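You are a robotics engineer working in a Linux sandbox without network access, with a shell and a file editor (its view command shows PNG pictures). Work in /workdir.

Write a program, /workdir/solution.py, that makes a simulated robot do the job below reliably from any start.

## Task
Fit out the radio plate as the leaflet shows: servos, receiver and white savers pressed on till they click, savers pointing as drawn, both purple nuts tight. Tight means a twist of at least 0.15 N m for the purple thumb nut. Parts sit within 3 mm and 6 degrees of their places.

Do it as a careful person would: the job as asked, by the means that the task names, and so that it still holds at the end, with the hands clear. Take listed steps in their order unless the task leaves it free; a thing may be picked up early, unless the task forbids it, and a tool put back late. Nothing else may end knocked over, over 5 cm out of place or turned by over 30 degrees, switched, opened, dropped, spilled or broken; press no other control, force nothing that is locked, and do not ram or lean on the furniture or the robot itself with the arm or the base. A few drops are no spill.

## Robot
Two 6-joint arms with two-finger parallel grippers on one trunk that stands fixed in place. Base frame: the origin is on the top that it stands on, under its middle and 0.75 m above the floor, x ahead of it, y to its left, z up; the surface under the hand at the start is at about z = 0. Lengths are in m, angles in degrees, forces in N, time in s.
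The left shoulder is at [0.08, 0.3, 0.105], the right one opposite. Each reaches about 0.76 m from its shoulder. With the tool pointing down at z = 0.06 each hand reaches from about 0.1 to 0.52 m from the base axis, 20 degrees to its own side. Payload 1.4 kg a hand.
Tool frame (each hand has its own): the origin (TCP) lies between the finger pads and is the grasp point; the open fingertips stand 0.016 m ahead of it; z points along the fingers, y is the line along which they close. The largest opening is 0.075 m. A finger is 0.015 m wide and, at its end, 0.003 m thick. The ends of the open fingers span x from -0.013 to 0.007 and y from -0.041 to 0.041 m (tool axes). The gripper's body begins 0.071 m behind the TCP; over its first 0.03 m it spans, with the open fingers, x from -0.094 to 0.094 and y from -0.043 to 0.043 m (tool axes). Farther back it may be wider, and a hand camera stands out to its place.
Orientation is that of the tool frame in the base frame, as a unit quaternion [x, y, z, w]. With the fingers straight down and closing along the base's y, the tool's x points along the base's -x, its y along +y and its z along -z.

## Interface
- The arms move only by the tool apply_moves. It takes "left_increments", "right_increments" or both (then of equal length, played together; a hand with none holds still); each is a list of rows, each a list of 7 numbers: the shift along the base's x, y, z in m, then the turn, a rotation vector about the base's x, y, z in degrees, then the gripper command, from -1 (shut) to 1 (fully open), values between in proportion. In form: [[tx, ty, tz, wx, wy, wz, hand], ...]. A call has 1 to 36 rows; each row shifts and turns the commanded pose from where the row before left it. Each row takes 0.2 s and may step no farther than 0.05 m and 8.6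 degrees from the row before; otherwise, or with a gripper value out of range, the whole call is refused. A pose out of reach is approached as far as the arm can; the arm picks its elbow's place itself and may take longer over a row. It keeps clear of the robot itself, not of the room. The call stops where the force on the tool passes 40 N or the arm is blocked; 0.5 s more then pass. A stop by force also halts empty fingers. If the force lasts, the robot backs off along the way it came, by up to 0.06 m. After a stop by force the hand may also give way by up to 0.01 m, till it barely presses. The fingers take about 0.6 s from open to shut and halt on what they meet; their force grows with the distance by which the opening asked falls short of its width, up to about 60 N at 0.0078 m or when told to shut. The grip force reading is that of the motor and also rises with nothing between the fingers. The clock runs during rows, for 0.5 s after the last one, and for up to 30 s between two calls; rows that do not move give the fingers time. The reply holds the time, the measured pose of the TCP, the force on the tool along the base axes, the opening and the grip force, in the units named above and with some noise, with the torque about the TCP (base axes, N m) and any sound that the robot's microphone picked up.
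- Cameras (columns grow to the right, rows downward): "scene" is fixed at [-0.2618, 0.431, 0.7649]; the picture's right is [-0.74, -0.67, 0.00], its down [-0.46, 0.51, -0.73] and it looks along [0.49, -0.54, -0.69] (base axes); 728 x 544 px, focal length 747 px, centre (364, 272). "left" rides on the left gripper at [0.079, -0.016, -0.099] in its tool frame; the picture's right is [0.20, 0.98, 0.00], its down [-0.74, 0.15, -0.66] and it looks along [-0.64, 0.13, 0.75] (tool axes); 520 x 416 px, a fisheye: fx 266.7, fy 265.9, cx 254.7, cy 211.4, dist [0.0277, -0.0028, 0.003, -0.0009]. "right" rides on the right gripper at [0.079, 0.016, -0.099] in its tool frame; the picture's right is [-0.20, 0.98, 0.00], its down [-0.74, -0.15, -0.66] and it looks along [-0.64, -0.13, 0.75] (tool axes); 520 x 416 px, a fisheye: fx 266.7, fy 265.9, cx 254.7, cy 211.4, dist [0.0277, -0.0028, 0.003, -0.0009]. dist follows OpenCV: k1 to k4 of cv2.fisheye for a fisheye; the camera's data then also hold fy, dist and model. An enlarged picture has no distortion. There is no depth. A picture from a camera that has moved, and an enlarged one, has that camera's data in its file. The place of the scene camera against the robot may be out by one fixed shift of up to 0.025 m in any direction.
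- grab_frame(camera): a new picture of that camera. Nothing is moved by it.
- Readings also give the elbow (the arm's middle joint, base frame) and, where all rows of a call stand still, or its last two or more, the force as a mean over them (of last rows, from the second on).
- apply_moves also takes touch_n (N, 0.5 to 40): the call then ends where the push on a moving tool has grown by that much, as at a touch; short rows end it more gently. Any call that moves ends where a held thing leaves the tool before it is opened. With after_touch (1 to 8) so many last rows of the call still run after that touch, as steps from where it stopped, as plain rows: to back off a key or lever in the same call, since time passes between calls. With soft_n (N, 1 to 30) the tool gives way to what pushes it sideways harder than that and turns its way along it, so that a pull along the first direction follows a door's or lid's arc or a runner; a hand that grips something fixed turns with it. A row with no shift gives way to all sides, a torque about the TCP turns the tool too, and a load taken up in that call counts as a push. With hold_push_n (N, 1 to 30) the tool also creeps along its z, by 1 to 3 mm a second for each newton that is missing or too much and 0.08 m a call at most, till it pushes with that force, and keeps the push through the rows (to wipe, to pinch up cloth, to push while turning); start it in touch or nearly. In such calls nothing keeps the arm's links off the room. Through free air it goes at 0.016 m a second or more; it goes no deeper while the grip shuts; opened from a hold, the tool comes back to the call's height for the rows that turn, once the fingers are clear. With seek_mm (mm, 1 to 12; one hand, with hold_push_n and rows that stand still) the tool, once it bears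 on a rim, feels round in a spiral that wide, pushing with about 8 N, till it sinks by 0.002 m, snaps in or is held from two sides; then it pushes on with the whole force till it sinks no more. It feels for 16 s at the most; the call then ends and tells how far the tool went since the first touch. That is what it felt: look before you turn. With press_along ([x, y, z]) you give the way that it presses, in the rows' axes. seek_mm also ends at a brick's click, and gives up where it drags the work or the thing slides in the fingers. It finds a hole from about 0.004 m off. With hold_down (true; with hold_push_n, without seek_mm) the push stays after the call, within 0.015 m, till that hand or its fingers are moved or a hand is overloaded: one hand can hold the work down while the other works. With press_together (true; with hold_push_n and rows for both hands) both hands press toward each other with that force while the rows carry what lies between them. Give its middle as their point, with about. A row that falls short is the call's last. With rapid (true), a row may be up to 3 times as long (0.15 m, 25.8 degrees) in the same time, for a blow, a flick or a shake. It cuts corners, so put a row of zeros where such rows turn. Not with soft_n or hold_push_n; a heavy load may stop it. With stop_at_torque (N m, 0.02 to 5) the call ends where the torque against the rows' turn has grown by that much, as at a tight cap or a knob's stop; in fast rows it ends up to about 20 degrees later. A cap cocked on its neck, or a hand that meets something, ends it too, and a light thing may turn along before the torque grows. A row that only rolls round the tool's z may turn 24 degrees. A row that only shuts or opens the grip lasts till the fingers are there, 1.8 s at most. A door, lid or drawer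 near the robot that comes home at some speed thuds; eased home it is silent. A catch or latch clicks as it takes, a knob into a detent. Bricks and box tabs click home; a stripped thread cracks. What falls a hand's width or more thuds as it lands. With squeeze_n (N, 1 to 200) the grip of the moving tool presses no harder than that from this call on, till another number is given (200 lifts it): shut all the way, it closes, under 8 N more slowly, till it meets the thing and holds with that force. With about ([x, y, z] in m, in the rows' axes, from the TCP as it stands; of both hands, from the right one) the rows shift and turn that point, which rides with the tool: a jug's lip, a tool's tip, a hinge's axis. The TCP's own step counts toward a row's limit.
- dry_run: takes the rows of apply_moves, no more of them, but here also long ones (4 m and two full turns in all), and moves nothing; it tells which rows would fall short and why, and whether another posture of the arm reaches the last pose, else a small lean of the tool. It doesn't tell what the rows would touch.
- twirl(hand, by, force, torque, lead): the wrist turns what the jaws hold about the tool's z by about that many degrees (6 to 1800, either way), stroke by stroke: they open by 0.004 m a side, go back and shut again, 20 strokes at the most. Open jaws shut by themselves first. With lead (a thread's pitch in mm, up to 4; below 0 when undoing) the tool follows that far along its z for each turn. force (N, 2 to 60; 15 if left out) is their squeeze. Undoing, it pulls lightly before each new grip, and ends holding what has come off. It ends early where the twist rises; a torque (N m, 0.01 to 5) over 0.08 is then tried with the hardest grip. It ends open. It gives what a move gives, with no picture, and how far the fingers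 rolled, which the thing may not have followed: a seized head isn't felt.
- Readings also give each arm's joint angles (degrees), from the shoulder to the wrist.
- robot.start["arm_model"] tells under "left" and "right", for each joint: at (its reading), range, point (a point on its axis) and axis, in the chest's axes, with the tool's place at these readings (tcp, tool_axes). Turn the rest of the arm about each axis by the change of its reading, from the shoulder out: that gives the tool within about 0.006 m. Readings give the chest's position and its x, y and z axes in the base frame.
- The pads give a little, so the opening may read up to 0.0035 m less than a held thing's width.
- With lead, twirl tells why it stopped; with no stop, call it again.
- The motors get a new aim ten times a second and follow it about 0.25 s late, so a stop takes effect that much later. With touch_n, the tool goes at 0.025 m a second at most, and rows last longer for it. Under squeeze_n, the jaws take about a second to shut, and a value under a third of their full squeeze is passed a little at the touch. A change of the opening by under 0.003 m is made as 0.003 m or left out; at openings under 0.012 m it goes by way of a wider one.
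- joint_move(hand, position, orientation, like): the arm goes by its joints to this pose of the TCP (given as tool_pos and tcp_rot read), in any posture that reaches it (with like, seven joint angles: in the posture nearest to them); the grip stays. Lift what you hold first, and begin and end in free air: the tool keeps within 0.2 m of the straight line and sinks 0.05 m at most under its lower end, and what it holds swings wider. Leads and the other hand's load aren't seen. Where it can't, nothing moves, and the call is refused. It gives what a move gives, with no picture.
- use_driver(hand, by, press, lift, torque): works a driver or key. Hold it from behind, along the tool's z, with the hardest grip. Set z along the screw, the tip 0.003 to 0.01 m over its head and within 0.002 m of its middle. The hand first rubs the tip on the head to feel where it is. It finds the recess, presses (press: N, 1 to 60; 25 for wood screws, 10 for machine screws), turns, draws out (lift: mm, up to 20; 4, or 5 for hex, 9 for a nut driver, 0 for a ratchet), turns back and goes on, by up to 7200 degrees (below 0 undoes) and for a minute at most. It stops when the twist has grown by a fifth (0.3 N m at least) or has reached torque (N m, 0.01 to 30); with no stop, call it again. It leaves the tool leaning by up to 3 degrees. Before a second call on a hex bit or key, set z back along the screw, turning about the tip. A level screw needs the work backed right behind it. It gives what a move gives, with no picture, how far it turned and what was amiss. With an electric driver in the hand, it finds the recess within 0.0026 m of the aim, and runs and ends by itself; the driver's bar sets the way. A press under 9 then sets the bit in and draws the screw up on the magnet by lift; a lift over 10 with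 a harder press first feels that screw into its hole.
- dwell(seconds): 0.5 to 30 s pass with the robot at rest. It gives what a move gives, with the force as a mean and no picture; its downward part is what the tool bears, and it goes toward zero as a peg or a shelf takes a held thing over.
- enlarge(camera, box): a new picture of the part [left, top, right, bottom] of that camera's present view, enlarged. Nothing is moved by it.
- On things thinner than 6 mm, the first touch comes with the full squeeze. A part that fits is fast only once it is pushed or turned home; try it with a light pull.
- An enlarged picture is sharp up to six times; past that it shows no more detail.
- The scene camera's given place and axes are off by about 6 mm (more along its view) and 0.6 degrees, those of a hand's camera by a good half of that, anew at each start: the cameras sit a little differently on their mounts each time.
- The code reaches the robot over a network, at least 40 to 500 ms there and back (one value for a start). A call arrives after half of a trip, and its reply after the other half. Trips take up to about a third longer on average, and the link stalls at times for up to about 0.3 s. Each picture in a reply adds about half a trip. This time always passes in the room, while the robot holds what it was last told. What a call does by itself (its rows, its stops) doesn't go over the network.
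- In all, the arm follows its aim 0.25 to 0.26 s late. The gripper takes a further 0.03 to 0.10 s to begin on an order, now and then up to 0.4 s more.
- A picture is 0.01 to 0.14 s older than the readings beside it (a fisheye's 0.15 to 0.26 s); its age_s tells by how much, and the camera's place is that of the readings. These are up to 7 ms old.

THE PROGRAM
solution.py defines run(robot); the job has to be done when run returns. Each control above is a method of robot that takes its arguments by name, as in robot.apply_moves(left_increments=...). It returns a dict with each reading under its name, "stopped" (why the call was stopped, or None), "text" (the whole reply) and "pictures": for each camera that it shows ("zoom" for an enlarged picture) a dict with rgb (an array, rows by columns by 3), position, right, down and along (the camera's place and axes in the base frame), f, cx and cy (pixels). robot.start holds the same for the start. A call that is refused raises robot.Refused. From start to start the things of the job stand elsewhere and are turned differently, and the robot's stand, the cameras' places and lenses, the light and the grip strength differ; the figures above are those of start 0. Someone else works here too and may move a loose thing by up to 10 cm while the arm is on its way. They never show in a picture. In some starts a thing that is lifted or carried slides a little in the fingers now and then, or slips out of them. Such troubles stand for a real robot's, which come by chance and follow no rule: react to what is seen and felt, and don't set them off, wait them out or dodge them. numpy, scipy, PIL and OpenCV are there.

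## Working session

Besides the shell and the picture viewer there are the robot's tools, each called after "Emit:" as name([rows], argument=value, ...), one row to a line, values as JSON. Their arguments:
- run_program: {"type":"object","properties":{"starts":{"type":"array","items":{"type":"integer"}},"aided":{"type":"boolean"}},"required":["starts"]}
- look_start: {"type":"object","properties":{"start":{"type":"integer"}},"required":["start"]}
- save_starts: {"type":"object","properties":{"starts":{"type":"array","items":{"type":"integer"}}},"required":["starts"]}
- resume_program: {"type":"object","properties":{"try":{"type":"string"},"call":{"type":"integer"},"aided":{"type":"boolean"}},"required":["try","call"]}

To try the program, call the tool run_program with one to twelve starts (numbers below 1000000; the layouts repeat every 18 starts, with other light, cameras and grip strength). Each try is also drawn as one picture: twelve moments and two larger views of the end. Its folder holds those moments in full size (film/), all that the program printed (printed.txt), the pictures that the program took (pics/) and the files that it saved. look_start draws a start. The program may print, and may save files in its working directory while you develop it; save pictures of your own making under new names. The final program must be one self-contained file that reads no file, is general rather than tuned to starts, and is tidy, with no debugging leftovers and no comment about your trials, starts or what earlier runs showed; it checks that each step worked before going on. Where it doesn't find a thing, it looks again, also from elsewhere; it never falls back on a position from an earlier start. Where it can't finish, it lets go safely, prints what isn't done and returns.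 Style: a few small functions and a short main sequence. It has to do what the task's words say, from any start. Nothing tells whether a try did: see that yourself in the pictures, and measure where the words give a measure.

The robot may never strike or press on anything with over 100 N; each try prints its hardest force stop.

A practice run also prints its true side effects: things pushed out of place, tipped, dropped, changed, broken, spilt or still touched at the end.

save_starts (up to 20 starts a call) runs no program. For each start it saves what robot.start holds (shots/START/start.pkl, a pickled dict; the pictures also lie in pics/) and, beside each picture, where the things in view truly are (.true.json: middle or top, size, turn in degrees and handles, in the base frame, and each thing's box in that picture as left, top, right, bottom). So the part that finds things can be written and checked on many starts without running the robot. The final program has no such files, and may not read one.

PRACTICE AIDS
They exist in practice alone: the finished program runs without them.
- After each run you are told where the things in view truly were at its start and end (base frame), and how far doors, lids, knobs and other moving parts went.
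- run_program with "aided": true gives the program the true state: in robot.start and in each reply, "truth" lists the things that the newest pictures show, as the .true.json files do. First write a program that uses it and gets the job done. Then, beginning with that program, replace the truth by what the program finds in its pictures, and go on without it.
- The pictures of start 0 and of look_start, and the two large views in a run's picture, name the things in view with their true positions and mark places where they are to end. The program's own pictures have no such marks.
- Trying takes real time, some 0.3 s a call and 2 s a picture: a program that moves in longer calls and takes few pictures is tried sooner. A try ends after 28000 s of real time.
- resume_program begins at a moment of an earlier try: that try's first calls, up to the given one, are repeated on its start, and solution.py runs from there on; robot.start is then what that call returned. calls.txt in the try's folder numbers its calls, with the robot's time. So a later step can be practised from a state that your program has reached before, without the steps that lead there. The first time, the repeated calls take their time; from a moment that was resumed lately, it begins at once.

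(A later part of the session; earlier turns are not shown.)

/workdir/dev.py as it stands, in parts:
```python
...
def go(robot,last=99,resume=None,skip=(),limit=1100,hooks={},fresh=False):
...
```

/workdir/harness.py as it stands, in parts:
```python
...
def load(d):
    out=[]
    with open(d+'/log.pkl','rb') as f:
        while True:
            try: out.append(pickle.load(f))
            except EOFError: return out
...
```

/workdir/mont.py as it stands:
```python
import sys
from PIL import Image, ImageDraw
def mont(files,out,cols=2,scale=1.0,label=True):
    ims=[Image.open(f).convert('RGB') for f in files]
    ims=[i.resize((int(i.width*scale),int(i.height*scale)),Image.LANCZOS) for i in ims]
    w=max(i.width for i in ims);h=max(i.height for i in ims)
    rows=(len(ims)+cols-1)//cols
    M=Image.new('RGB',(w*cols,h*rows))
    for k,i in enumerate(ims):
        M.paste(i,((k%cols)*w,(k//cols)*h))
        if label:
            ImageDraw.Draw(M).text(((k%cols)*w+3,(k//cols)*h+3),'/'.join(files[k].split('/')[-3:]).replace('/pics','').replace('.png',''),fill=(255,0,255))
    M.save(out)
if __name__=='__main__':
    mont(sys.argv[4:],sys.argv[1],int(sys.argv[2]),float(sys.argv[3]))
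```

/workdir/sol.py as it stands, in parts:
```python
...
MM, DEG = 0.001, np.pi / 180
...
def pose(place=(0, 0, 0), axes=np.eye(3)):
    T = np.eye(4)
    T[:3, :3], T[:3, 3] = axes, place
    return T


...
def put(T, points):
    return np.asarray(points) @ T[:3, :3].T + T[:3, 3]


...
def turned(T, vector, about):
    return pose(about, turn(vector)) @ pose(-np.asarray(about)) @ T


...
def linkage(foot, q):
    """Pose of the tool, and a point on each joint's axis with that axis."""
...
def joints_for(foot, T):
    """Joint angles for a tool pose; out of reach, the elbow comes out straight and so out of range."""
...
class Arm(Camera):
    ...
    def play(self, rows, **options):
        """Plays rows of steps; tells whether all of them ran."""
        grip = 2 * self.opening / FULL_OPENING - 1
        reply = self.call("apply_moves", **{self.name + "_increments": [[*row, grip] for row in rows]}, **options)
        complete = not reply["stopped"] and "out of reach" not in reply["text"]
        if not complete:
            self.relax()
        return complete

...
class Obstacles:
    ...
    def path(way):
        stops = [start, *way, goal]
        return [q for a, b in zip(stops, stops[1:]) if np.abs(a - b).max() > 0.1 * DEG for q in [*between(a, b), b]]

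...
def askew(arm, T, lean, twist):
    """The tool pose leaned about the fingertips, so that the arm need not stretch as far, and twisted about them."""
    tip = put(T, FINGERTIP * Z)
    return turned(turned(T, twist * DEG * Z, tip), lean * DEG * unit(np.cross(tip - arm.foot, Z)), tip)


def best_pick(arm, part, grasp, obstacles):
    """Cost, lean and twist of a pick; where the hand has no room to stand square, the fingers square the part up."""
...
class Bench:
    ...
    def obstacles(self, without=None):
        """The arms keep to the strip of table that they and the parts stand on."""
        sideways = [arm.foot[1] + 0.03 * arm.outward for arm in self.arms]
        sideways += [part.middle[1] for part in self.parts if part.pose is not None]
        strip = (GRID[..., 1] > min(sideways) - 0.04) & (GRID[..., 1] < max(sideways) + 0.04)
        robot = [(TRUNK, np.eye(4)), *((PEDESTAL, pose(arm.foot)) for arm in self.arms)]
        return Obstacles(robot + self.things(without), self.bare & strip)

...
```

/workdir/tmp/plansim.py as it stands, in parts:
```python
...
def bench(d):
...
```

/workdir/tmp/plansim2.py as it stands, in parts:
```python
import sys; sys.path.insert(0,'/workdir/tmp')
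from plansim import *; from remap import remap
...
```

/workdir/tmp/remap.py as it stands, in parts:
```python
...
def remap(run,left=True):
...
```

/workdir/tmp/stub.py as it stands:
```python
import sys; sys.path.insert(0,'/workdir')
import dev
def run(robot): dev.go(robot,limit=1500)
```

View /workdir/runs/063_start419/film.png

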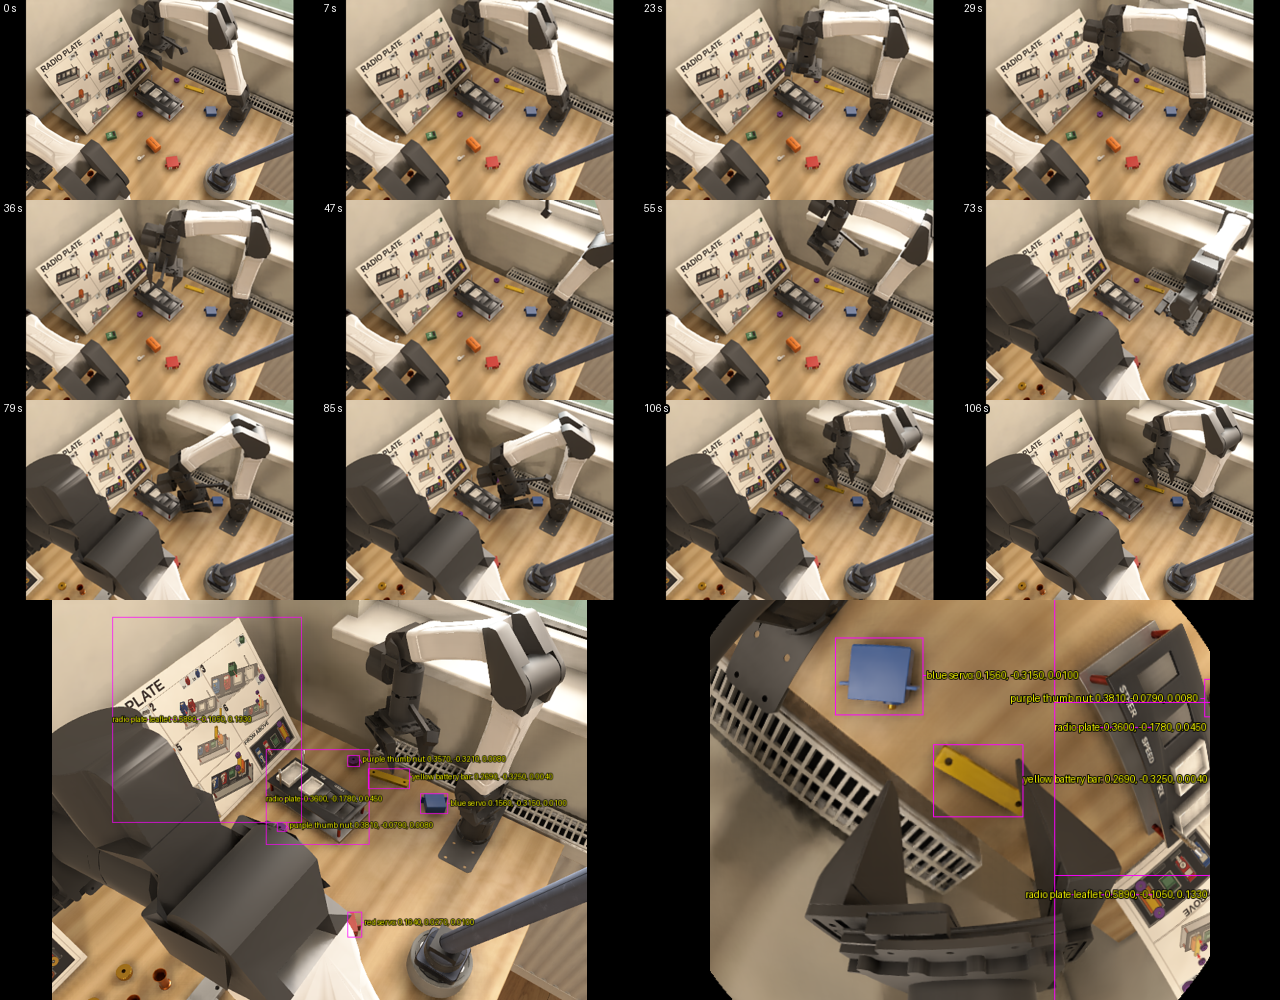

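```bash
cd /workdir; cat tmp/plansim.py; cat tmp/remap.py; cat > tmp/m1.py <<'EOF'
import sys; sys.path.insert(0,'/workdir/tmp')
from plansim import *; from remap import remap
np.set_printoptions(precision=1,suppress=True,linewidth=220)
run='041_start221'
b=bench('runs/'+run); b.bare=remap(run)[0].bare
p=b.parts[0]; print(p.middle/MM, p.pose[:3,:3])
for dy in (0,180):
  T=turned(p.pose,(135-55+dy)*DEG*Z,p.middle); T[:3,3]+=np.r_[np.array([0.156,-0.315])-put(T,p.shape.middle)[:2],0]
  old=p.pose; p.pose=T; ob=b.obstacles(p); print('dy',dy)
  for arm in b.arms:
    for g in p.grasps:
        c,l,t=best_pick(arm,p,g,ob)
        if np.isfinite(c):
            q=joints_for(arm.foot,askew(arm,p.pose@g.pose,l,t)); P=linkage(arm.foot,q)[1]
            print(arm.name,'w%d'%(g.width/MM),g.tilt,'%.1f'%c,l,t,q/DEG,P[3]/MM,P[4]/MM)
  p.pose=old
EOF
./py tmp/m1.py
```

```text
"""Plans the whole job offline on saved benches."""
from sol import *; import sol,pickle,time,glob,sys
from harness import load
sol.say=lambda *a:None; sol.SceneCamera=Camera
np.set_printoptions(precision=0,suppress=True,linewidth=220,floatmode='fixed')
PL=[(-74,0,16),(-30,0,16),(14,0,43.5),(66,0,43.5),(66,0,72.5),(66,35,80.5),(66,-35,80.5),(-74,-10,56),(-30,-10,56)]
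class R: pass
def bench(d):
    old=pickle.load(open(d+'/ck_1.pkl','rb')); r=R(); r.start=pickle.load(open('shots/0/start.pkl','rb'))
    b=Bench(r,[servo("blue"), servo("red"), receiver(), battery(), bar(), nut(), nut(), saver(), saver()])
    b.bare=old.bare; b.state[-3:]=old.state[-3:]
    for p,q in zip(b.parts,old.parts):
        p.pose=q.pose
        if p.pose is not None: p.pose[2,3]-=put(p.pose,p.shape.hull)[:,2].min()
    b.arms[0].calibrated=True
    return b
def sim(b,verbose=False):
    out=[]
    for part,pl in zip(b.parts,PL):
        place=in_plate(*pl); s=''
        if part.pose is None or norm(part.middle[:2])>.76: out.append('?'); continue
        for k in range(6):
            o=b.obstacles(part)
            try: arm,g,lean,stop=plan(b.arms,part,b.plate@place,o)
            except Setback: s+='NOWAY@%s'%(part.middle[:2]/MM); break
            c1=stance_cost(arm,askew(arm,part.pose@g.pose,*lean),g,o,.03)
            c2=stance_cost(arm,stop@g.pose,g,o,.03) if stop is not None else min(stance_cost(arm,T@g.pose,g,o,part.entry+.015) for T in part.twins(b.plate@place))
            s+='%s%d/%d%s(%.0f,%.0f)'%(arm.name[0],g.width/MM,g.tilt,'+%d,%d'%tuple(lean) if lean.any() else '',c1,c2)
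            if stop is None: break
            s+='>'; part.pose=stop
        if 'nut' in part.name: s+=' st%d'%(3*max(len(stroke_for(b,a,part,place,inv(g.pose))) for a in b.arms for g in part.grasps[:3]))
        part.place=place; out.append(s)
    return out
if __name__=='__main__':
    for d in sorted(sum((glob.glob('runs/%s*'%r) for r in sys.argv[1:]),[])):
        if glob.glob(d+'/ck_1.pkl'): print(int(d.split('start')[1])%18,' | '.join(sim(bench(d))),flush=True)
"""Replays the table mapping of runs with the present code."""
from sol import *; import sol,pickle,glob,sys,re,os
from harness import *
from PIL import Image
def remap(run,left=True):
    d='runs/'+run; pp=pics(d); cks=sorted(glob.glob(d+'/ck_*.pkl'),key=lambda s:int(s.split('_')[-1][:-4]))
    b=pickle.load(open(cks[0],'rb')); last=pickle.load(open(cks[-1],'rb')); L=load(d)
    n1=int(re.search(r'\[(\d+)\] CHECKPOINT 1',open(d+'/log.txt').read())[1])
    b.bare[:]=False; reply=L[0][3]; tr=[]; poses=[p.pose for p in b.parts]; first=True
    for n,name,kw,r in L:
        if 'right_tool_pos' in r: reply=r
        if n<40 and len(r.get('truth',[]))>len(tr): tr=r['truth']
        if name!='grab_frame' or n<10: continue
        if n>n1 and (kw['camera']!='left' or not left): continue
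        p=rgb(pp[n]); cam=b.scene
        if kw['camera']!='scene':
            cam=(b if kw['camera']=='right' else last).arms[kw['camera']=='left']; cam.reply=reply; cam.read_pose=cam.pose_in(reply)
        cam.picture=lambda:View(p,cam.tool@cam.mount)
        for q,T in zip(b.parts,poses): q.pose=None if first else T
        b.map_table(cam); first=False; del cam.picture
    for q,T in zip(b.parts,poses): q.pose=T
    return b,tr
if __name__=='__main__':
    t=[]
    for d in sorted(sum((glob.glob('runs/%s*'%r) for r in sys.argv[1:]),[])):
        if not glob.glob(d+'/ck_1.pkl'): continue
        b,tr=remap(d[5:]); np.save(d+'/bare.npy',b.bare)
        img=np.zeros((*GRID_SIZE,3),np.uint8); img[b.bare]=(200,170,110); img[height_map(b.things())>0]=(0,0,255); img[cells(np.array([[.53,0]]))[0][0]]=(255,0,0)
        img=cv2.resize(img[::-1,::-1][40:400,200:800].copy(),None,fx=.5,fy=.5,interpolation=cv2.INTER_AREA); cv2.putText(img,d[5:],(2,170),0,.4,(255,0,255),1); t.append(img)
    t+=[t[0]*0]*(-len(t)%5)
    Image.fromarray(np.vstack([np.hstack(t[i:i+5]) for i in range(0,len(t),5)])).save('tmp/m.png')
[ 158.1 -250.6   10.0] [[-0.0 -0.8  0.6]
 [ 0.0 -0.6 -0.8]
 [ 1.0  0.0  0.0]]
dy 0
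right w54 30 90.1 0 0 [ 10.1   9.2 133.7  66.4  96.8 -11.9] [ 313.8 -254.9  206.4] [ 278.1 -261.2  141.9]
right w54 40 51.0 0 0 [ 11.3  20.0 128.5  70.9  98.0  -9.6] [ 344.0 -243.2  175.6] [ 298.0 -252.4  118.4]
right w54 45 84.5 10 0 [ 13.3  15.8 130.8  69.0 100.1  -5.1] [ 329.4 -236.3  187.7] [ 287.5 -246.2  127.5]
right w38 24 4918.4 0 0 [-42.3  -0.9 139.7  63.3  80.5  22.0] [ 224.4 -449.8  224.0] [ 203.8 -431.0  155.5]
right w43 24 2489.5 0 0 [-38.5  -5.1 143.9  62.8  79.1  25.6] [ 218.9 -426.6  223.3] [ 197.7 -409.7  154.5]
dy 180
right w54 40 78.4 0 0 [ 10.8  18.3 131.0  70.0  98.3 -10.0] [ 334.8 -247.8  175.7] [ 288.8 -256.5  118.4]
right w54 45 91.0 5 0 [ 12.1  19.0 130.8  70.2  99.7  -7.0] [ 334.8 -241.1  173.0] [ 288.3 -251.1  116.4]
right w38 24 2179.9 0 0 [-37.3  -5.4 143.8  62.9  78.7  26.7] [ 221.1 -422.9  224.4] [ 199.7 -406.6  155.5]
right w43 12 2571.7 0 0 [-36.3 -14.8 145.4  59.9  84.1  29.3] [ 203.1 -405.3  246.4] [ 192.3 -397.3  173.6]
right w43 24 4408.5 0 0 [-41.3  -0.9 140.0  62.9  80.1  23.0] [ 226.6 -446.2  223.1] [ 205.8 -427.9  154.5]
```

```bash
cd /workdir; ls runs/062_start423/film; sed -n 60,175p runs/062_start423/calls.txt | tr '\n' ';' | sed 's/apply_moves/M/g;s/grab_frame/G/g;s/enlarge/E/g'; echo; ./py - <<'EOF'
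import json,glob
for f in sorted(glob.glob('runs/062_start423/pics/*.json'))[:75]:
    j=json.load(open(f)); print(f.split('/')[-1][:-5],[round(v,2) for v in j['position']],round(j['f']),end=' | ')
EOF
```

```text
00_0s.png
01_48s.png
02_93s.png
03_157s.png
04_241s.png
05_348s.png
06_469s.png
07_580s.png
08_721s.png
09_900s.png
10_1111s.png
11_1333s.png
60 92.5 s M;61 92.5 s E;62 100.5 s M;63 100.5 s E;64 102.6 s M;65 103.4 s joint_move;66 106.9 s M;67 107.7 s joint_move;68 109.1 s M;69 111.4 s M;70 111.5 s G;71 118.5 s M;72 118.6 s E;73 122.9 s M;74 125.7 s M;75 128.1 s M;76 129.4 s M;77 131.8 s M;78 131.8 s E;79 139.1 s M;80 139.1 s E;81 139.4 s E;82 142.3 s M;83 145.0 s M;84 147.8 s M;85 150.6 s M;86 150.7 s E;87 151.0 s E;88 153.9 s M;89 156.6 s M;90 159.4 s M;91 162.1 s M;92 162.2 s E;93 162.5 s E;94 165.6 s M;95 168.3 s M;96 168.4 s E;97 168.7 s E;98 171.3 s M;99 171.3 s E;100 171.7 s E;101 174.3 s M;102 177.3 s M;103 178.6 s M;104 181.0 s M;105 181.2 s G;106 194.8 s M;107 196.2 s M;108 196.2 s E;109 200.4 s M;110 203.3 s M;111 205.7 s M;112 207.0 s M;113 209.4 s M;114 209.4 s E;115 217.7 s M;116 219.5 s M;117 219.5 s E;118 222.3 s M;119 224.1 s M;120 224.9 s joint_move;121 226.2 s M;122 228.6 s M;123 228.6 s G;124 236.6 s M;125 236.7 s E;126 241.0 s M;127 243.2 s M;128 244.6 s M;129 246.9 s M;130 247.0 s E;131 255.0 s M;132 256.0 s M;133 256.0 s E;134 256.4 s E;135 259.2 s M;136 262.0 s M;137 264.7 s M;138 267.5 s M;139 267.5 s E;140 267.8 s E;141 270.7 s M;142 273.4 s M;143 276.2 s M;144 276.2 s E;145 276.6 s E;146 279.2 s M;147 279.3 s E;148 279.6 s E;149 282.2 s M;150 285.2 s M;151 286.5 s M;152 288.9 s M;153 288.9 s G;154 297.7 s M;155 300.2 s M;156 300.3 s E;157 303.3 s M;158 305.7 s M;159 307.1 s M;160 309.4 s M;161 309.5 s E;162 314.7 s M;163 314.7 s E;164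 314.8 s E;165 317.5 s M;166 320.2 s M;167 323.0 s M;168 325.7 s M;169 328.5 s M;170 328.5 s E;171 328.6 s E;172 331.5 s M;173 334.2 s M;174 337.0 s M;175 337.0 s E;
000_left [0.32, 0.28, 0.21] 267 | 000_right [0.32, -0.28, 0.22] 267 | 000_scene [-0.2, 0.52, 0.51] 722 | 001_scene [-0.2, 0.52, 0.51] 722 | 002_zoom [-0.2, 0.52, 0.51] 1708 | 003_zoom [-0.2, 0.52, 0.51] 2284 | 004_scene [-0.2, 0.52, 0.51] 722 | 006_zoom [0.32, -0.28, 0.22] 1136 | 008_zoom [0.32, -0.28, 0.22] 816 | 010_zoom [0.32, -0.28, 0.22] 549 | 013_zoom [0.1, -0.28, 0.27] 368 | 015_zoom [0.21, -0.35, 0.27] 352 | 018_zoom [0.26, -0.37, 0.27] 458 | 021_zoom [0.22, -0.22, 0.27] 404 | 023_zoom [0.18, -0.16, 0.27] 494 | 026_zoom [0.32, -0.12, 0.26] 407 | 028_scene [-0.2, 0.52, 0.51] 722 | 029_zoom [-0.2, 0.52, 0.51] 4567 | 030_zoom [-0.2, 0.52, 0.51] 4676 | 031_zoom [-0.2, 0.52, 0.51] 4621 | 032_zoom [-0.2, 0.52, 0.51] 4676 | 033_zoom [-0.2, 0.52, 0.51] 4413 | 034_zoom [-0.2, 0.52, 0.51] 3445 | 035_zoom [-0.2, 0.52, 0.51] 4676 | 036_zoom [-0.2, 0.52, 0.51] 4676 | 037_zoom [-0.2, 0.52, 0.51] 4676 | 038_zoom [-0.2, 0.52, 0.51] 4676 | 039_zoom [-0.2, 0.52, 0.51] 4676 | 040_zoom [-0.2, 0.52, 0.51] 4676 | 041_zoom [-0.2, 0.52, 0.51] 4676 | 044_right [0.22, -0.16, 0.28] 267 | 045_zoom [0.22, -0.16, 0.28] 1605 | 046_zoom [0.22, -0.16, 0.28] 337 | 047_zoom [0.22, -0.16, 0.28] 1518 | 048_zoom [0.22, -0.16, 0.28] 846 | 051_right [0.18, -0.27, 0.28] 267 | 052_zoom [0.18, -0.27, 0.28] 926 | 053_zoom [0.18, -0.27, 0.28] 1196 | 056_right [0.05, -0.22, 0.26] 267 | 057_scene [-0.2, 0.52, 0.51] 722 | 058_scene [-0.2, 0.52, 0.51] 722 | 062_zoom [-0.02, -0.18, 0.08] 669 | 072_zoom [-0.03, -0.17, 0.08] 1004 | 075_zoom [0.26, -0.07, 0.19] 1010 | 083_scene [-0.2, 0.52, 0.51] 722 | 086_zoom [0.14, -0.07, 0.18] 787 | 093_zoom [0.16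, -0.06, 0.18] 1012 | 096_zoom [0.42, -0.18, 0.25] 1009 | 097_zoom [0.42, -0.18, 0.25] 592 | 103_zoom [0.42, -0.18, 0.19] 1008 | 104_zoom [0.42, -0.18, 0.19] 472 | 110_zoom [0.42, -0.18, 0.19] 1008 | 111_zoom [0.42, -0.18, 0.19] 466 | 115_zoom [0.42, -0.18, 0.19] 1010 | 116_zoom [0.42, -0.18, 0.19] 467 | 118_zoom [0.42, -0.18, 0.18] 1008 | 119_zoom [0.42, -0.18, 0.18] 443 | 125_scene [-0.2, 0.52, 0.51] 722 | 129_zoom [0.44, -0.06, 0.08] 671 | 136_zoom [0.43, -0.06, 0.07] 1004 | 140_zoom [0.25, 0.02, 0.19] 999 | 146_scene [-0.2, 0.52, 0.51] 722 | 148_zoom [0.13, -0.0, 0.18] 781 | 154_zoom [0.13, -0.0, 0.18] 1012 | 158_zoom [0.38, -0.18, 0.25] 1017 | 159_zoom [0.38, -0.18, 0.25] 615 | 164_zoom [0.38, -0.18, 0.19] 1017 | 165_zoom [0.38, -0.18, 0.19] 477 | 170_zoom [0.38, -0.18, 0.19] 1024 | 171_zoom [0.38, -0.18, 0.19] 487 | 173_zoom [0.38, -0.18, 0.18] 1017 | 174_zoom [0.38, -0.18, 0.18] 456 | 180_scene [-0.2, 0.52, 0.51] 722 | 183_zoom [0.39, -0.21, 0.16] 961 | 189_zoom [0.39, -0.2, 0.15] 1266 | 
```

```bash
cd /workdir; d=runs/062_start423/pics; python3 mont.py tmp/m.png 3 0.7 $d/044_right.png $d/057_scene.png $d/125_scene.png $d/129_zoom.png $d/136_zoom.png $d/140_zoom.png $d/146_scene.png $d/148_zoom.png $d/180_scene.png
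```

```text
(no output)
```

View /workdir/tmp/m.png

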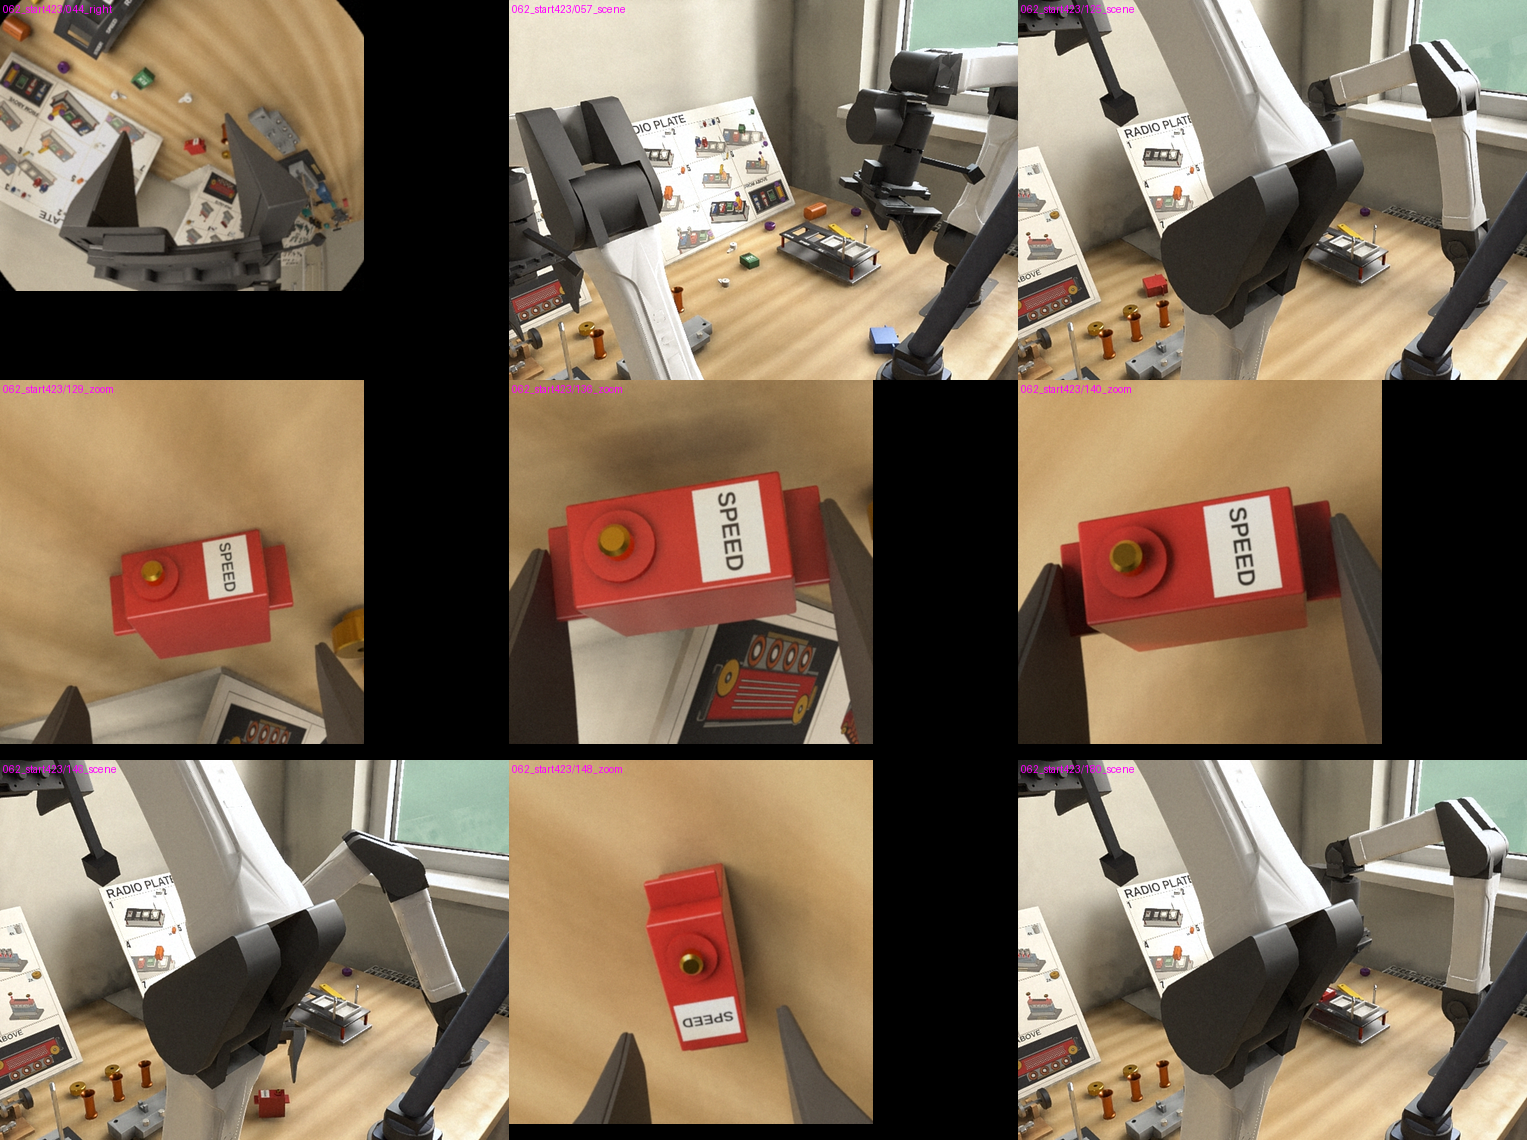

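```bash
cd /workdir; cat > solution.py <<'EOF'
def run(robot):
    print(robot.start['text'])
    print([(t['name'],t['centre'],t['size']) for t in robot.start.get('truth',[]) if 'trump' in t['name']])
EOF
./py - <<'EOF'
import json,glob
s=set()
for f in glob.glob('shots/9/pics/*.true.json')+glob.glob('shots/27/pics/*.true.json')+glob.glob('shots/1017/pics/*.true.json'):
    j=json.load(open(f)); j=j if isinstance(j,list) else j.get('things',j)
    for t in j:
        if 'trump' in t['name'] or 'head' in t['name']: s.add((t['name'],str(t.get('centre',t.get('middle'))),str(t['size'])))
print(*sorted(s),sep='\n')
EOF
```

```text
('intake trumpet', '[0.405, 0.225, 0.021]', '[0.022, 0.021, 0.042]')
('intake trumpet', '[0.409, 0.173, 0.021]', '[0.022, 0.021, 0.042]')
```

Emit:
resume_program(try="062_start423", call=114, aided=true)

```text
start 423: the program ran to its end; ended at 209 s after 0 calls; force stops 0; side effects: radio red servo is still touched; picture: runs/064_start423/film.png
truly, at the start (base frame, m): radio plate middle [0.321, -0.248, 0.045], turned 177.0 degrees; orange battery pack middle [0.468, -0.401, 0.015], turned -6.0 degrees; yellow battery bar middle [0.364, -0.362, 0.004], turned -114.0 degrees; blue servo middle [0.092, -0.091, 0.01], turned -25.0 degrees; white servo saver middle [0.498, -0.144, 0.006], turned -166.0 degrees; red servo middle [0.504, 0.067, 0.01], turned 0.0 degrees; white servo saver middle [0.414, -0.041, 0.006], turned 81.0 degrees; green receiver middle [0.427, -0.127, 0.009], turned -101.0 degrees; purple thumb nut middle [0.503, -0.274, 0.008], turned -144.0 degrees; purple thumb nut middle [0.397, -0.473, 0.008], turned 168.0 degrees; intake trumpet middle [0.405, 0.225, 0.021], turned -90.0 degrees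; camshaft middle [0.45, 0.37, 0.019], turned -90.0 degrees; engine crankcase middle [0.345, 0.37, 0.07], turned -90.0 degrees; crankshaft middle [0.487, 0.369, 0.025], turned -90.0 degrees; brass thumb nut middle [0.47, 0.21, 0.008], turned -90.0 degrees; intake trumpet middle [0.409, 0.173, 0.021], turned -90.0 degrees
truly, at the end (base frame, m): radio plate middle [0.321, -0.248, 0.045], turned 177.0 degrees; yellow battery bar middle [0.364, -0.362, 0.004], turned -114.0 degrees; white servo saver middle [0.498, -0.144, 0.006], turned -166.0 degrees; red servo middle [0.501, 0.066, 0.03], turned 35.0 degrees; white servo saver middle [0.414, -0.041, 0.006], turned 81.0 degrees; green receiver middle [0.427, -0.127, 0.009], turned -101.0 degrees; purple thumb nut middle [0.397, -0.473, 0.008], turned 168.0 degrees; intake trumpet middle [0.409, 0.069, 0.021], turned -90.0 degrees; brass thumb nut middle [0.47, 0.145, 0.008], turned -90.0 degrees; intake trumpet middle [0.405, 0.121, 0.021], turned -90.0 degrees; intake trumpet middle [0.409, 0.173, 0.021], turned -90.0 degrees; brass thumb nut middle [0.47, 0.21, 0.008], turned -90.0 degrees; intake trumpet middle [0.405, 0.225, 0.021], turned -90.0 degrees; cylinder head middle [0.324, 0.15, 0.017], turned -90.0 degrees; radio plate leaflet middle [0.642, -0.21, 0.133], turned -90.0 degrees; crankshaft middle [0.487, 0.369, 0.025], turned -90.0 degrees
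3.76 times; it has an f, cx and cy of its own
[('intake trumpet', [0.409, 0.069, 0.021], [0.022, 0.021, 0.042]), ('intake trumpet', [0.405, 0.121, 0.021], [0.022, 0.021, 0.042]), ('intake trumpet', [0.409, 0.173, 0.021], [0.022, 0.021, 0.042]), ('intake trumpet', [0.405, 0.225, 0.021], [0.022, 0.021, 0.042])]
```

Emit:
resume_program(try="062_start423", call=124, aided=true)

```text
start 423: the program ran to its end; ended at 237 s after 0 calls; force stops 0; side effects: eng trumpet tipped; eng trumpet was pushed out of place; picture: runs/065_start423/film.png
truly, at the start (base frame, m): radio plate middle [0.321, -0.248, 0.045], turned 177.0 degrees; orange battery pack middle [0.468, -0.401, 0.015], turned -6.0 degrees; yellow battery bar middle [0.364, -0.362, 0.004], turned -114.0 degrees; blue servo middle [0.092, -0.091, 0.01], turned -25.0 degrees; white servo saver middle [0.498, -0.144, 0.006], turned -166.0 degrees; red servo middle [0.504, 0.067, 0.01], turned 0.0 degrees; white servo saver middle [0.414, -0.041, 0.006], turned 81.0 degrees; green receiver middle [0.427, -0.127, 0.009], turned -101.0 degrees; purple thumb nut middle [0.503, -0.274, 0.008], turned -144.0 degrees; purple thumb nut middle [0.397, -0.473, 0.008], turned 168.0 degrees; intake trumpet middle [0.405, 0.225, 0.021], turned -90.0 degrees; camshaft middle [0.45, 0.37, 0.019], turned -90.0 degrees; engine crankcase middle [0.345, 0.37, 0.07], turned -90.0 degrees; crankshaft middle [0.487, 0.369, 0.025], turned -90.0 degrees; brass thumb nut middle [0.47, 0.21, 0.008], turned -90.0 degrees; intake trumpet middle [0.409, 0.173, 0.021], turned -90.0 degrees
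truly, at the end (base frame, m): radio plate middle [0.321, -0.248, 0.045], turned 177.0 degrees; yellow battery bar middle [0.364, -0.362, 0.004], turned -114.0 degrees; blue servo middle [0.395, -0.252, 0.038], turned 177.0 degrees; white servo saver middle [0.498, -0.144, 0.006], turned -166.0 degrees; red servo middle [0.202, 0.035, 0.022], turned -45.0 degrees; white servo saver middle [0.414, -0.041, 0.006], turned 81.0 degrees; green receiver middle [0.427, -0.127, 0.009], turned -101.0 degrees; purple thumb nut middle [0.503, -0.274, 0.008], turned -144.0 degrees; purple thumb nut middle [0.397, -0.473, 0.008], turned 168.0 degrees; cylinder head middle [0.324, 0.15, 0.017], turned -90.0 degrees; intake trumpet middle [0.405, 0.121, 0.021], turned -90.0 degrees; intake trumpet middle [0.409, 0.173, 0.021], turned -90.0 degrees; intake trumpet middle [0.405, 0.225, 0.021], turned -90.0 degrees; brass thumb nut middle [0.47, 0.145, 0.008], turned -90.0 degrees; brass thumb nut middle [0.47, 0.21, 0.008], turned -90.0 degrees; engine crankcase middle [0.345, 0.37, 0.07], turned -90.0 degrees
t: 236.6
left_tool_pos: [0.3224, 0.3021, 0.4719]
left_tcp_rot: [-0.007, 0.822, 0.005, 0.569]
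left_contact_force: [0.4, -0.5, -0.1]
left_mean force: [0.0, -0.12, -0.25]
left_moment: [0.0, 0.0, -0.01]
left_width: 0.075
left_finger_force: 0.1
left_joint angles: [0.1, -12.7, 0.0, 47.6, 75.7, 91.0, 0.3]
left_elbow: [0.0218, 0.2999, 0.363]
right_tool_pos: [0.2003, 0.0372, 0.0743]
right_tcp_rot: [-0.359, 0.933, 0.011, -0.019]
right_contact_force: [0.5, -0.4, 1.6]
right_mean force: [0.09, -0.22, 1.32]
right_moment: [0.02, 0.06, -0.04]
right_width: 0.036
right_finger_force: 0.1
right_joint angles: [63.8, 31.2, 0.0, 76.6, 73.0, 87.6, 21.7]
right_elbow: [0.129, -0.1591, 0.331]
right joints allow a turn about the tool's z of: [100.0, -140.0]
chest position: [-0.0002, 0.0002, 0.1048]
chest axes: [[1.0, 0.0, 0.0], [0.0, 1.0, 0.0], [0.0, 0.0, 1.0]]
[('intake trumpet', [0.381, 0.069, 0.01], [0.022, 0.021, 0.042]), ('intake trumpet', [0.405, 0.121, 0.021], [0.022, 0.021, 0.042]), ('intake trumpet', [0.409, 0.173, 0.021], [0.022, 0.021, 0.042]), ('intake trumpet', [0.405, 0.225, 0.021], [0.022, 0.021, 0.042])]
```

```bash
cd /workdir; cp tmp/stub.py solution.py; sed -n 95,230p runs/062_start415/calls.txt | tr '\n' ';' | sed 's/apply_moves/M/g;s/grab_frame/G/g;s/enlarge/E/g'; echo; ./py - <<'EOF'
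import json,glob
for f in sorted(glob.glob('runs/062_start415/pics/*.json'),key=lambda s:int(s.split('/')[-1].split('_')[0]))[45:125]:
    j=json.load(open(f)); print(f.split('/')[-1][:-5],[round(v,2) for v in j['position']],round(j['f']),end=' | ')
EOF
```

```text
95 163.6 s M;96 163.6 s E;97 168.1 s M;98 168.1 s E;99 172.3 s M;100 172.3 s E;101 180.0 s M;102 180.0 s E;103 183.2 s M;104 183.3 s E;105 188.4 s M;106 188.4 s E;107 192.6 s M;108 192.6 s G;109 193.0 s E;110 195.9 s M;111 196.0 s G;112 199.9 s M;113 199.9 s G;114 200.5 s G;115 208.2 s M;116 208.3 s E;117 212.5 s M;118 215.2 s M;119 218.0 s M;120 220.8 s M;121 222.7 s M;122 224.1 s M;123 226.5 s M;124 226.6 s E;125 230.8 s M;126 230.9 s E;127 231.0 s E;128 234.2 s M;129 237.0 s M;130 239.8 s M;131 242.5 s M;132 245.5 s M;133 245.6 s E;134 245.7 s E;135 248.7 s M;136 251.5 s M;137 251.5 s E;138 251.7 s E;139 254.5 s M;140 254.6 s E;141 254.7 s E;142 257.7 s M;143 260.7 s M;144 260.7 s E;145 260.8 s E;146 264.0 s M;147 265.2 s M;148 267.6 s M;149 267.8 s G;150 276.9 s M;151 281.9 s M;152 282.0 s E;153 286.1 s M;154 288.9 s M;155 291.1 s M;156 292.4 s M;157 294.8 s M;158 294.9 s E;159 302.9 s M;160 304.1 s M;161 304.1 s E;162 307.0 s M;163 309.3 s M;164 310.1 s joint_move;165 311.5 s M;166 313.9 s M;167 313.9 s G;168 314.4 s E;169 326.4 s M;170 326.4 s E;171 329.1 s M;172 329.9 s joint_move;173 332.2 s M;174 333.6 s M;175 338.9 s M;176 339.0 s G;177 339.3 s E;178 350.3 s M;179 350.3 s E;180 353.1 s M;181 353.9 s joint_move;182 356.3 s M;183 357.7 s M;184 362.4 s M;185 362.4 s G;186 362.7 s E;187 374.8 s M;188 374.8 s E;189 379.1 s M;190 381.4 s M;191 382.8 s M;192 385.2 s M;193 385.4 s E;194 388.4 s M;195 388.4 s E;196 391.2 s M;197 393.8 s M;198 394.6 s joint_move;199 396.0 s M;200 398.4 s M;201 398.4 s G;202 409.8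 s M;203 409.9 s E;204 412.4 s M;205 413.2 s joint_move;206 415.6 s M;207 416.9 s M;208 424.1 s M;209 424.1 s G;210 424.4 s E;211 429.7 s M;212 429.7 s G;213 430.0 s E;214 431.6 s G;215 436.1 s M;216 436.1 s G;217 436.4 s E;218 437.9 s E;219 438.3 s E;220 438.7 s G;221 438.9 s E;222 446.6 s M;223 446.6 s G;224 446.9 s E;225 448.6 s E;226 448.9 s E;227 449.1 s E;228 449.5 s E;229 449.8 s E;230 450.2 s G;
075_zoom [0.21, -0.06, 0.17] 1156 | 083_scene [-0.04, -0.02, 0.94] 599 | 086_zoom [0.35, -0.18, 0.07] 678 | 095_zoom [0.35, -0.18, 0.07] 1014 | 099_zoom [0.35, -0.04, 0.2] 1015 | 106_scene [-0.04, -0.02, 0.94] 599 | 108_zoom [0.2, 0.29, 0.43] 1125 | 110_zoom [0.2, 0.29, 0.43] 804 | 112_zoom [0.2, 0.29, 0.43] 542 | 116_zoom [0.09, 0.25, 0.27] 316 | 119_zoom [0.06, 0.1, 0.26] 362 | 121_zoom [0.09, 0.01, 0.28] 494 | 124_zoom [0.12, 0.17, 0.26] 377 | 126_zoom [0.15, 0.28, 0.25] 489 | 128_zoom [0.26, 0.13, 0.28] 451 | 131_left [0.39, 0.24, 0.27] 267 | 132_zoom [0.39, 0.24, 0.27] 1467 | 134_left [0.35, 0.37, 0.3] 267 | 136_left [0.27, 0.21, 0.23] 267 | 137_scene [-0.04, -0.02, 0.94] 599 | 139_zoom [0.24, -0.08, 0.18] 816 | 149_zoom [0.25, -0.07, 0.18] 1036 | 151_zoom [0.18, 0.17, 0.25] 1024 | 152_zoom [0.18, 0.17, 0.25] 700 | 159_zoom [0.2, 0.16, 0.2] 1024 | 160_zoom [0.2, 0.16, 0.2] 476 | 164_zoom [0.2, 0.16, 0.19] 1024 | 165_zoom [0.2, 0.16, 0.19] 473 | 167_zoom [0.2, 0.16, 0.19] 1024 | 168_zoom [0.2, 0.16, 0.19] 446 | 171_zoom [0.2, 0.16, 0.17] 1015 | 172_zoom [0.2, 0.16, 0.17] 384 | 177_scene [-0.04, -0.02, 0.94] 599 | 181_zoom [0.16, -0.24, 0.18] 784 | 187_zoom [0.16, -0.24, 0.18] 951 | 191_zoom [0.43, -0.1, 0.16] 963 | 197_scene [-0.04, -0.02, 0.94] 599 | 198_zoom [-0.04, -0.02, 0.94] 3880 | 200_zoom [0.26, -0.14, 0.06] 686 | 207_scene [-0.04, -0.02, 0.94] 599 | 208_zoom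 [-0.04, -0.02, 0.94] 3880 | 210_zoom [0.27, -0.13, 0.07] 687 | 217_scene [-0.04, -0.02, 0.94] 599 | 218_zoom [-0.04, -0.02, 0.94] 3880 | 220_zoom [0.4, -0.24, 0.14] 703 | 226_zoom [0.39, -0.24, 0.15] 970 | 228_zoom [0.33, -0.2, 0.15] 960 | 234_scene [-0.04, -0.02, 0.94] 599 | 236_zoom [0.39, -0.16, 0.18] 801 | 243_scene [-0.04, -0.02, 0.94] 599 | 244_zoom [-0.04, -0.02, 0.94] 3880 | 246_right [0.21, -0.2, 0.27] 267 | 247_zoom [0.21, -0.2, 0.27] 1328 | 248_scene [-0.04, -0.02, 0.94] 599 | 250_right [0.19, -0.31, 0.28] 267 | 251_zoom [0.19, -0.31, 0.28] 1113 | 252_zoom [0.18, -0.31, 0.28] 787 | 253_zoom [0.18, -0.31, 0.28] 785 | 254_scene [-0.04, -0.02, 0.94] 599 | 255_zoom [-0.04, -0.02, 0.94] 3880 | 257_right [0.1, -0.23, 0.25] 267 | 258_zoom [0.1, -0.23, 0.25] 700 | 259_zoom [0.1, -0.23, 0.25] 336 | 260_zoom [0.1, -0.23, 0.25] 1036 | 261_zoom [0.1, -0.23, 0.25] 1037 | 262_zoom [0.1, -0.23, 0.25] 573 | 263_zoom [0.1, -0.23, 0.25] 1004 | 264_scene [-0.04, -0.02, 0.94] 599 | 265_zoom [-0.04, -0.02, 0.94] 3880 | 267_right [0.2, -0.17, 0.27] 267 | 268_zoom [0.2, -0.17, 0.27] 809 | 269_scene [-0.04, -0.02, 0.94] 599 | 271_right [0.12, -0.34, 0.26] 267 | 272_zoom [0.12, -0.34, 0.26] 950 | 273_zoom [0.12, -0.34, 0.26] 846 | 274_scene [-0.04, -0.02, 0.94] 599 | 275_zoom [-0.04, -0.02, 0.94] 3880 | 278_left [0.19, 0.16, 0.29] 267 | 279_zoom [0.19, 0.16, 0.29] 1115 | 280_zoom [0.19, 0.16, 0.29] 650 | 
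```

```bash
cd /workdir; d=runs/062_start415/pics; python3 mont.py tmp/m.png 5 0.6 $d/181_zoom.png $d/187_zoom.png $d/191_zoom.png $d/198_zoom.png $d/200_zoom.png $d/208_zoom.png $d/210_zoom.png $d/218_zoom.png $d/220_zoom.png $d/226_zoom.png $d/228_zoom.png $d/236_zoom.png $d/244_zoom.png $d/247_zoom.png $d/251_zoom.png
```

```text
(no output)
```

View /workdir/tmp/m.png

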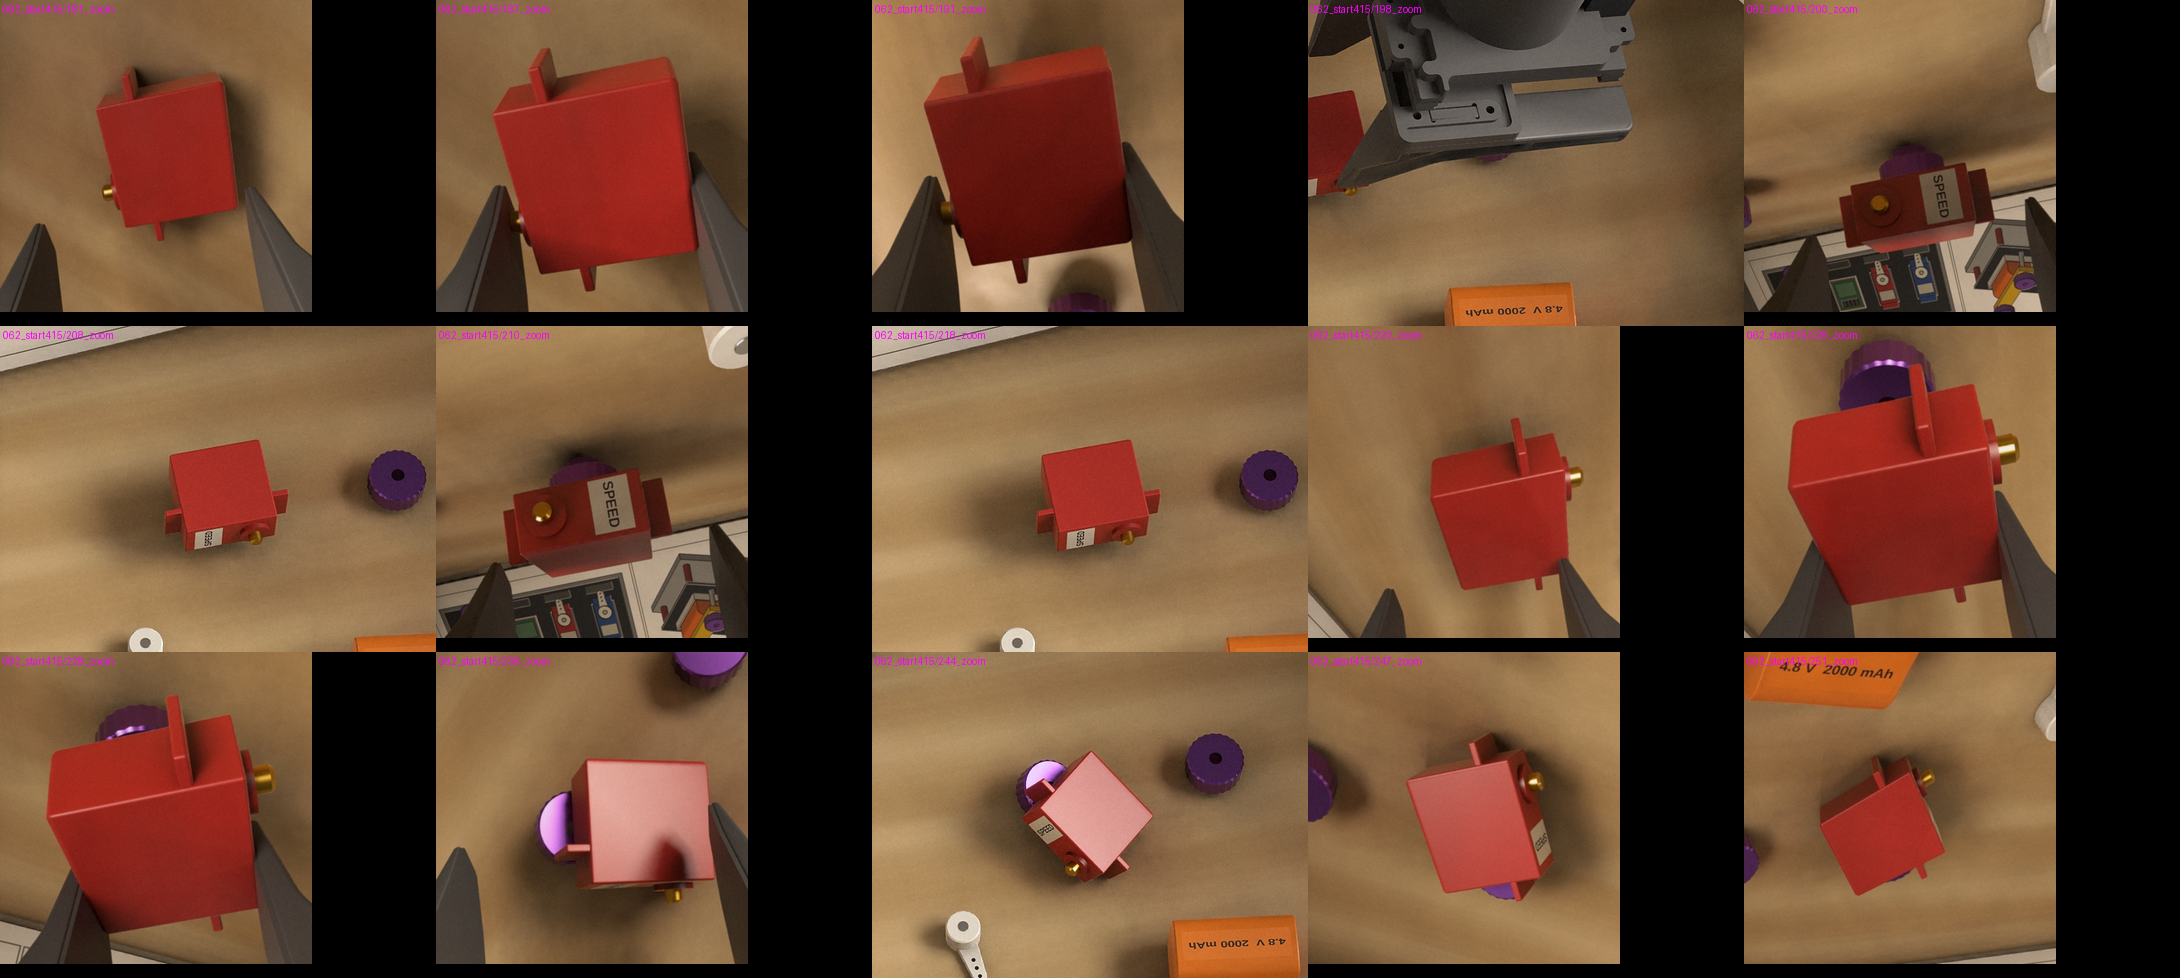

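```bash
cd /workdir; cat > solution.py <<'EOF'
import sys; sys.path.insert(0,'/workdir')
import dev
def run(robot): dev.go(robot,last=1,limit=1500)
EOF
d=runs/062_start415/pics; ls $d | grep png | sort -n | head -48 | tr '\n' ' '; python3 mont.py tmp/m.png 8 0.45 $(ls $d/*.png | sort -t/ -k4 -n | sed -n '17,47p') $d/131_left.png $d/132_zoom.png
```

```text
000_left.png 000_right.png 000_scene.png 001_scene.png 002_zoom.png 003_zoom.png 005_scene.png 007_zoom.png 009_zoom.png 011_zoom.png 014_zoom.png 016_zoom.png 019_zoom.png 022_zoom.png 024_zoom.png 027_zoom.png 030_scene.png 031_zoom.png 032_zoom.png 033_zoom.png 034_zoom.png 035_zoom.png 036_zoom.png 037_zoom.png 038_zoom.png 039_zoom.png 040_zoom.png 043_right.png 046_right.png 047_zoom.png 048_zoom.png 049_zoom.png 050_zoom.png 051_zoom.png 052_zoom.png 053_zoom.png 054_zoom.png 055_zoom.png 058_right.png 059_scene.png 060_zoom.png 061_zoom.png 062_scene.png 066_zoom.png 073_zoom.png 075_zoom.png 083_scene.png 086_zoom.png 
```

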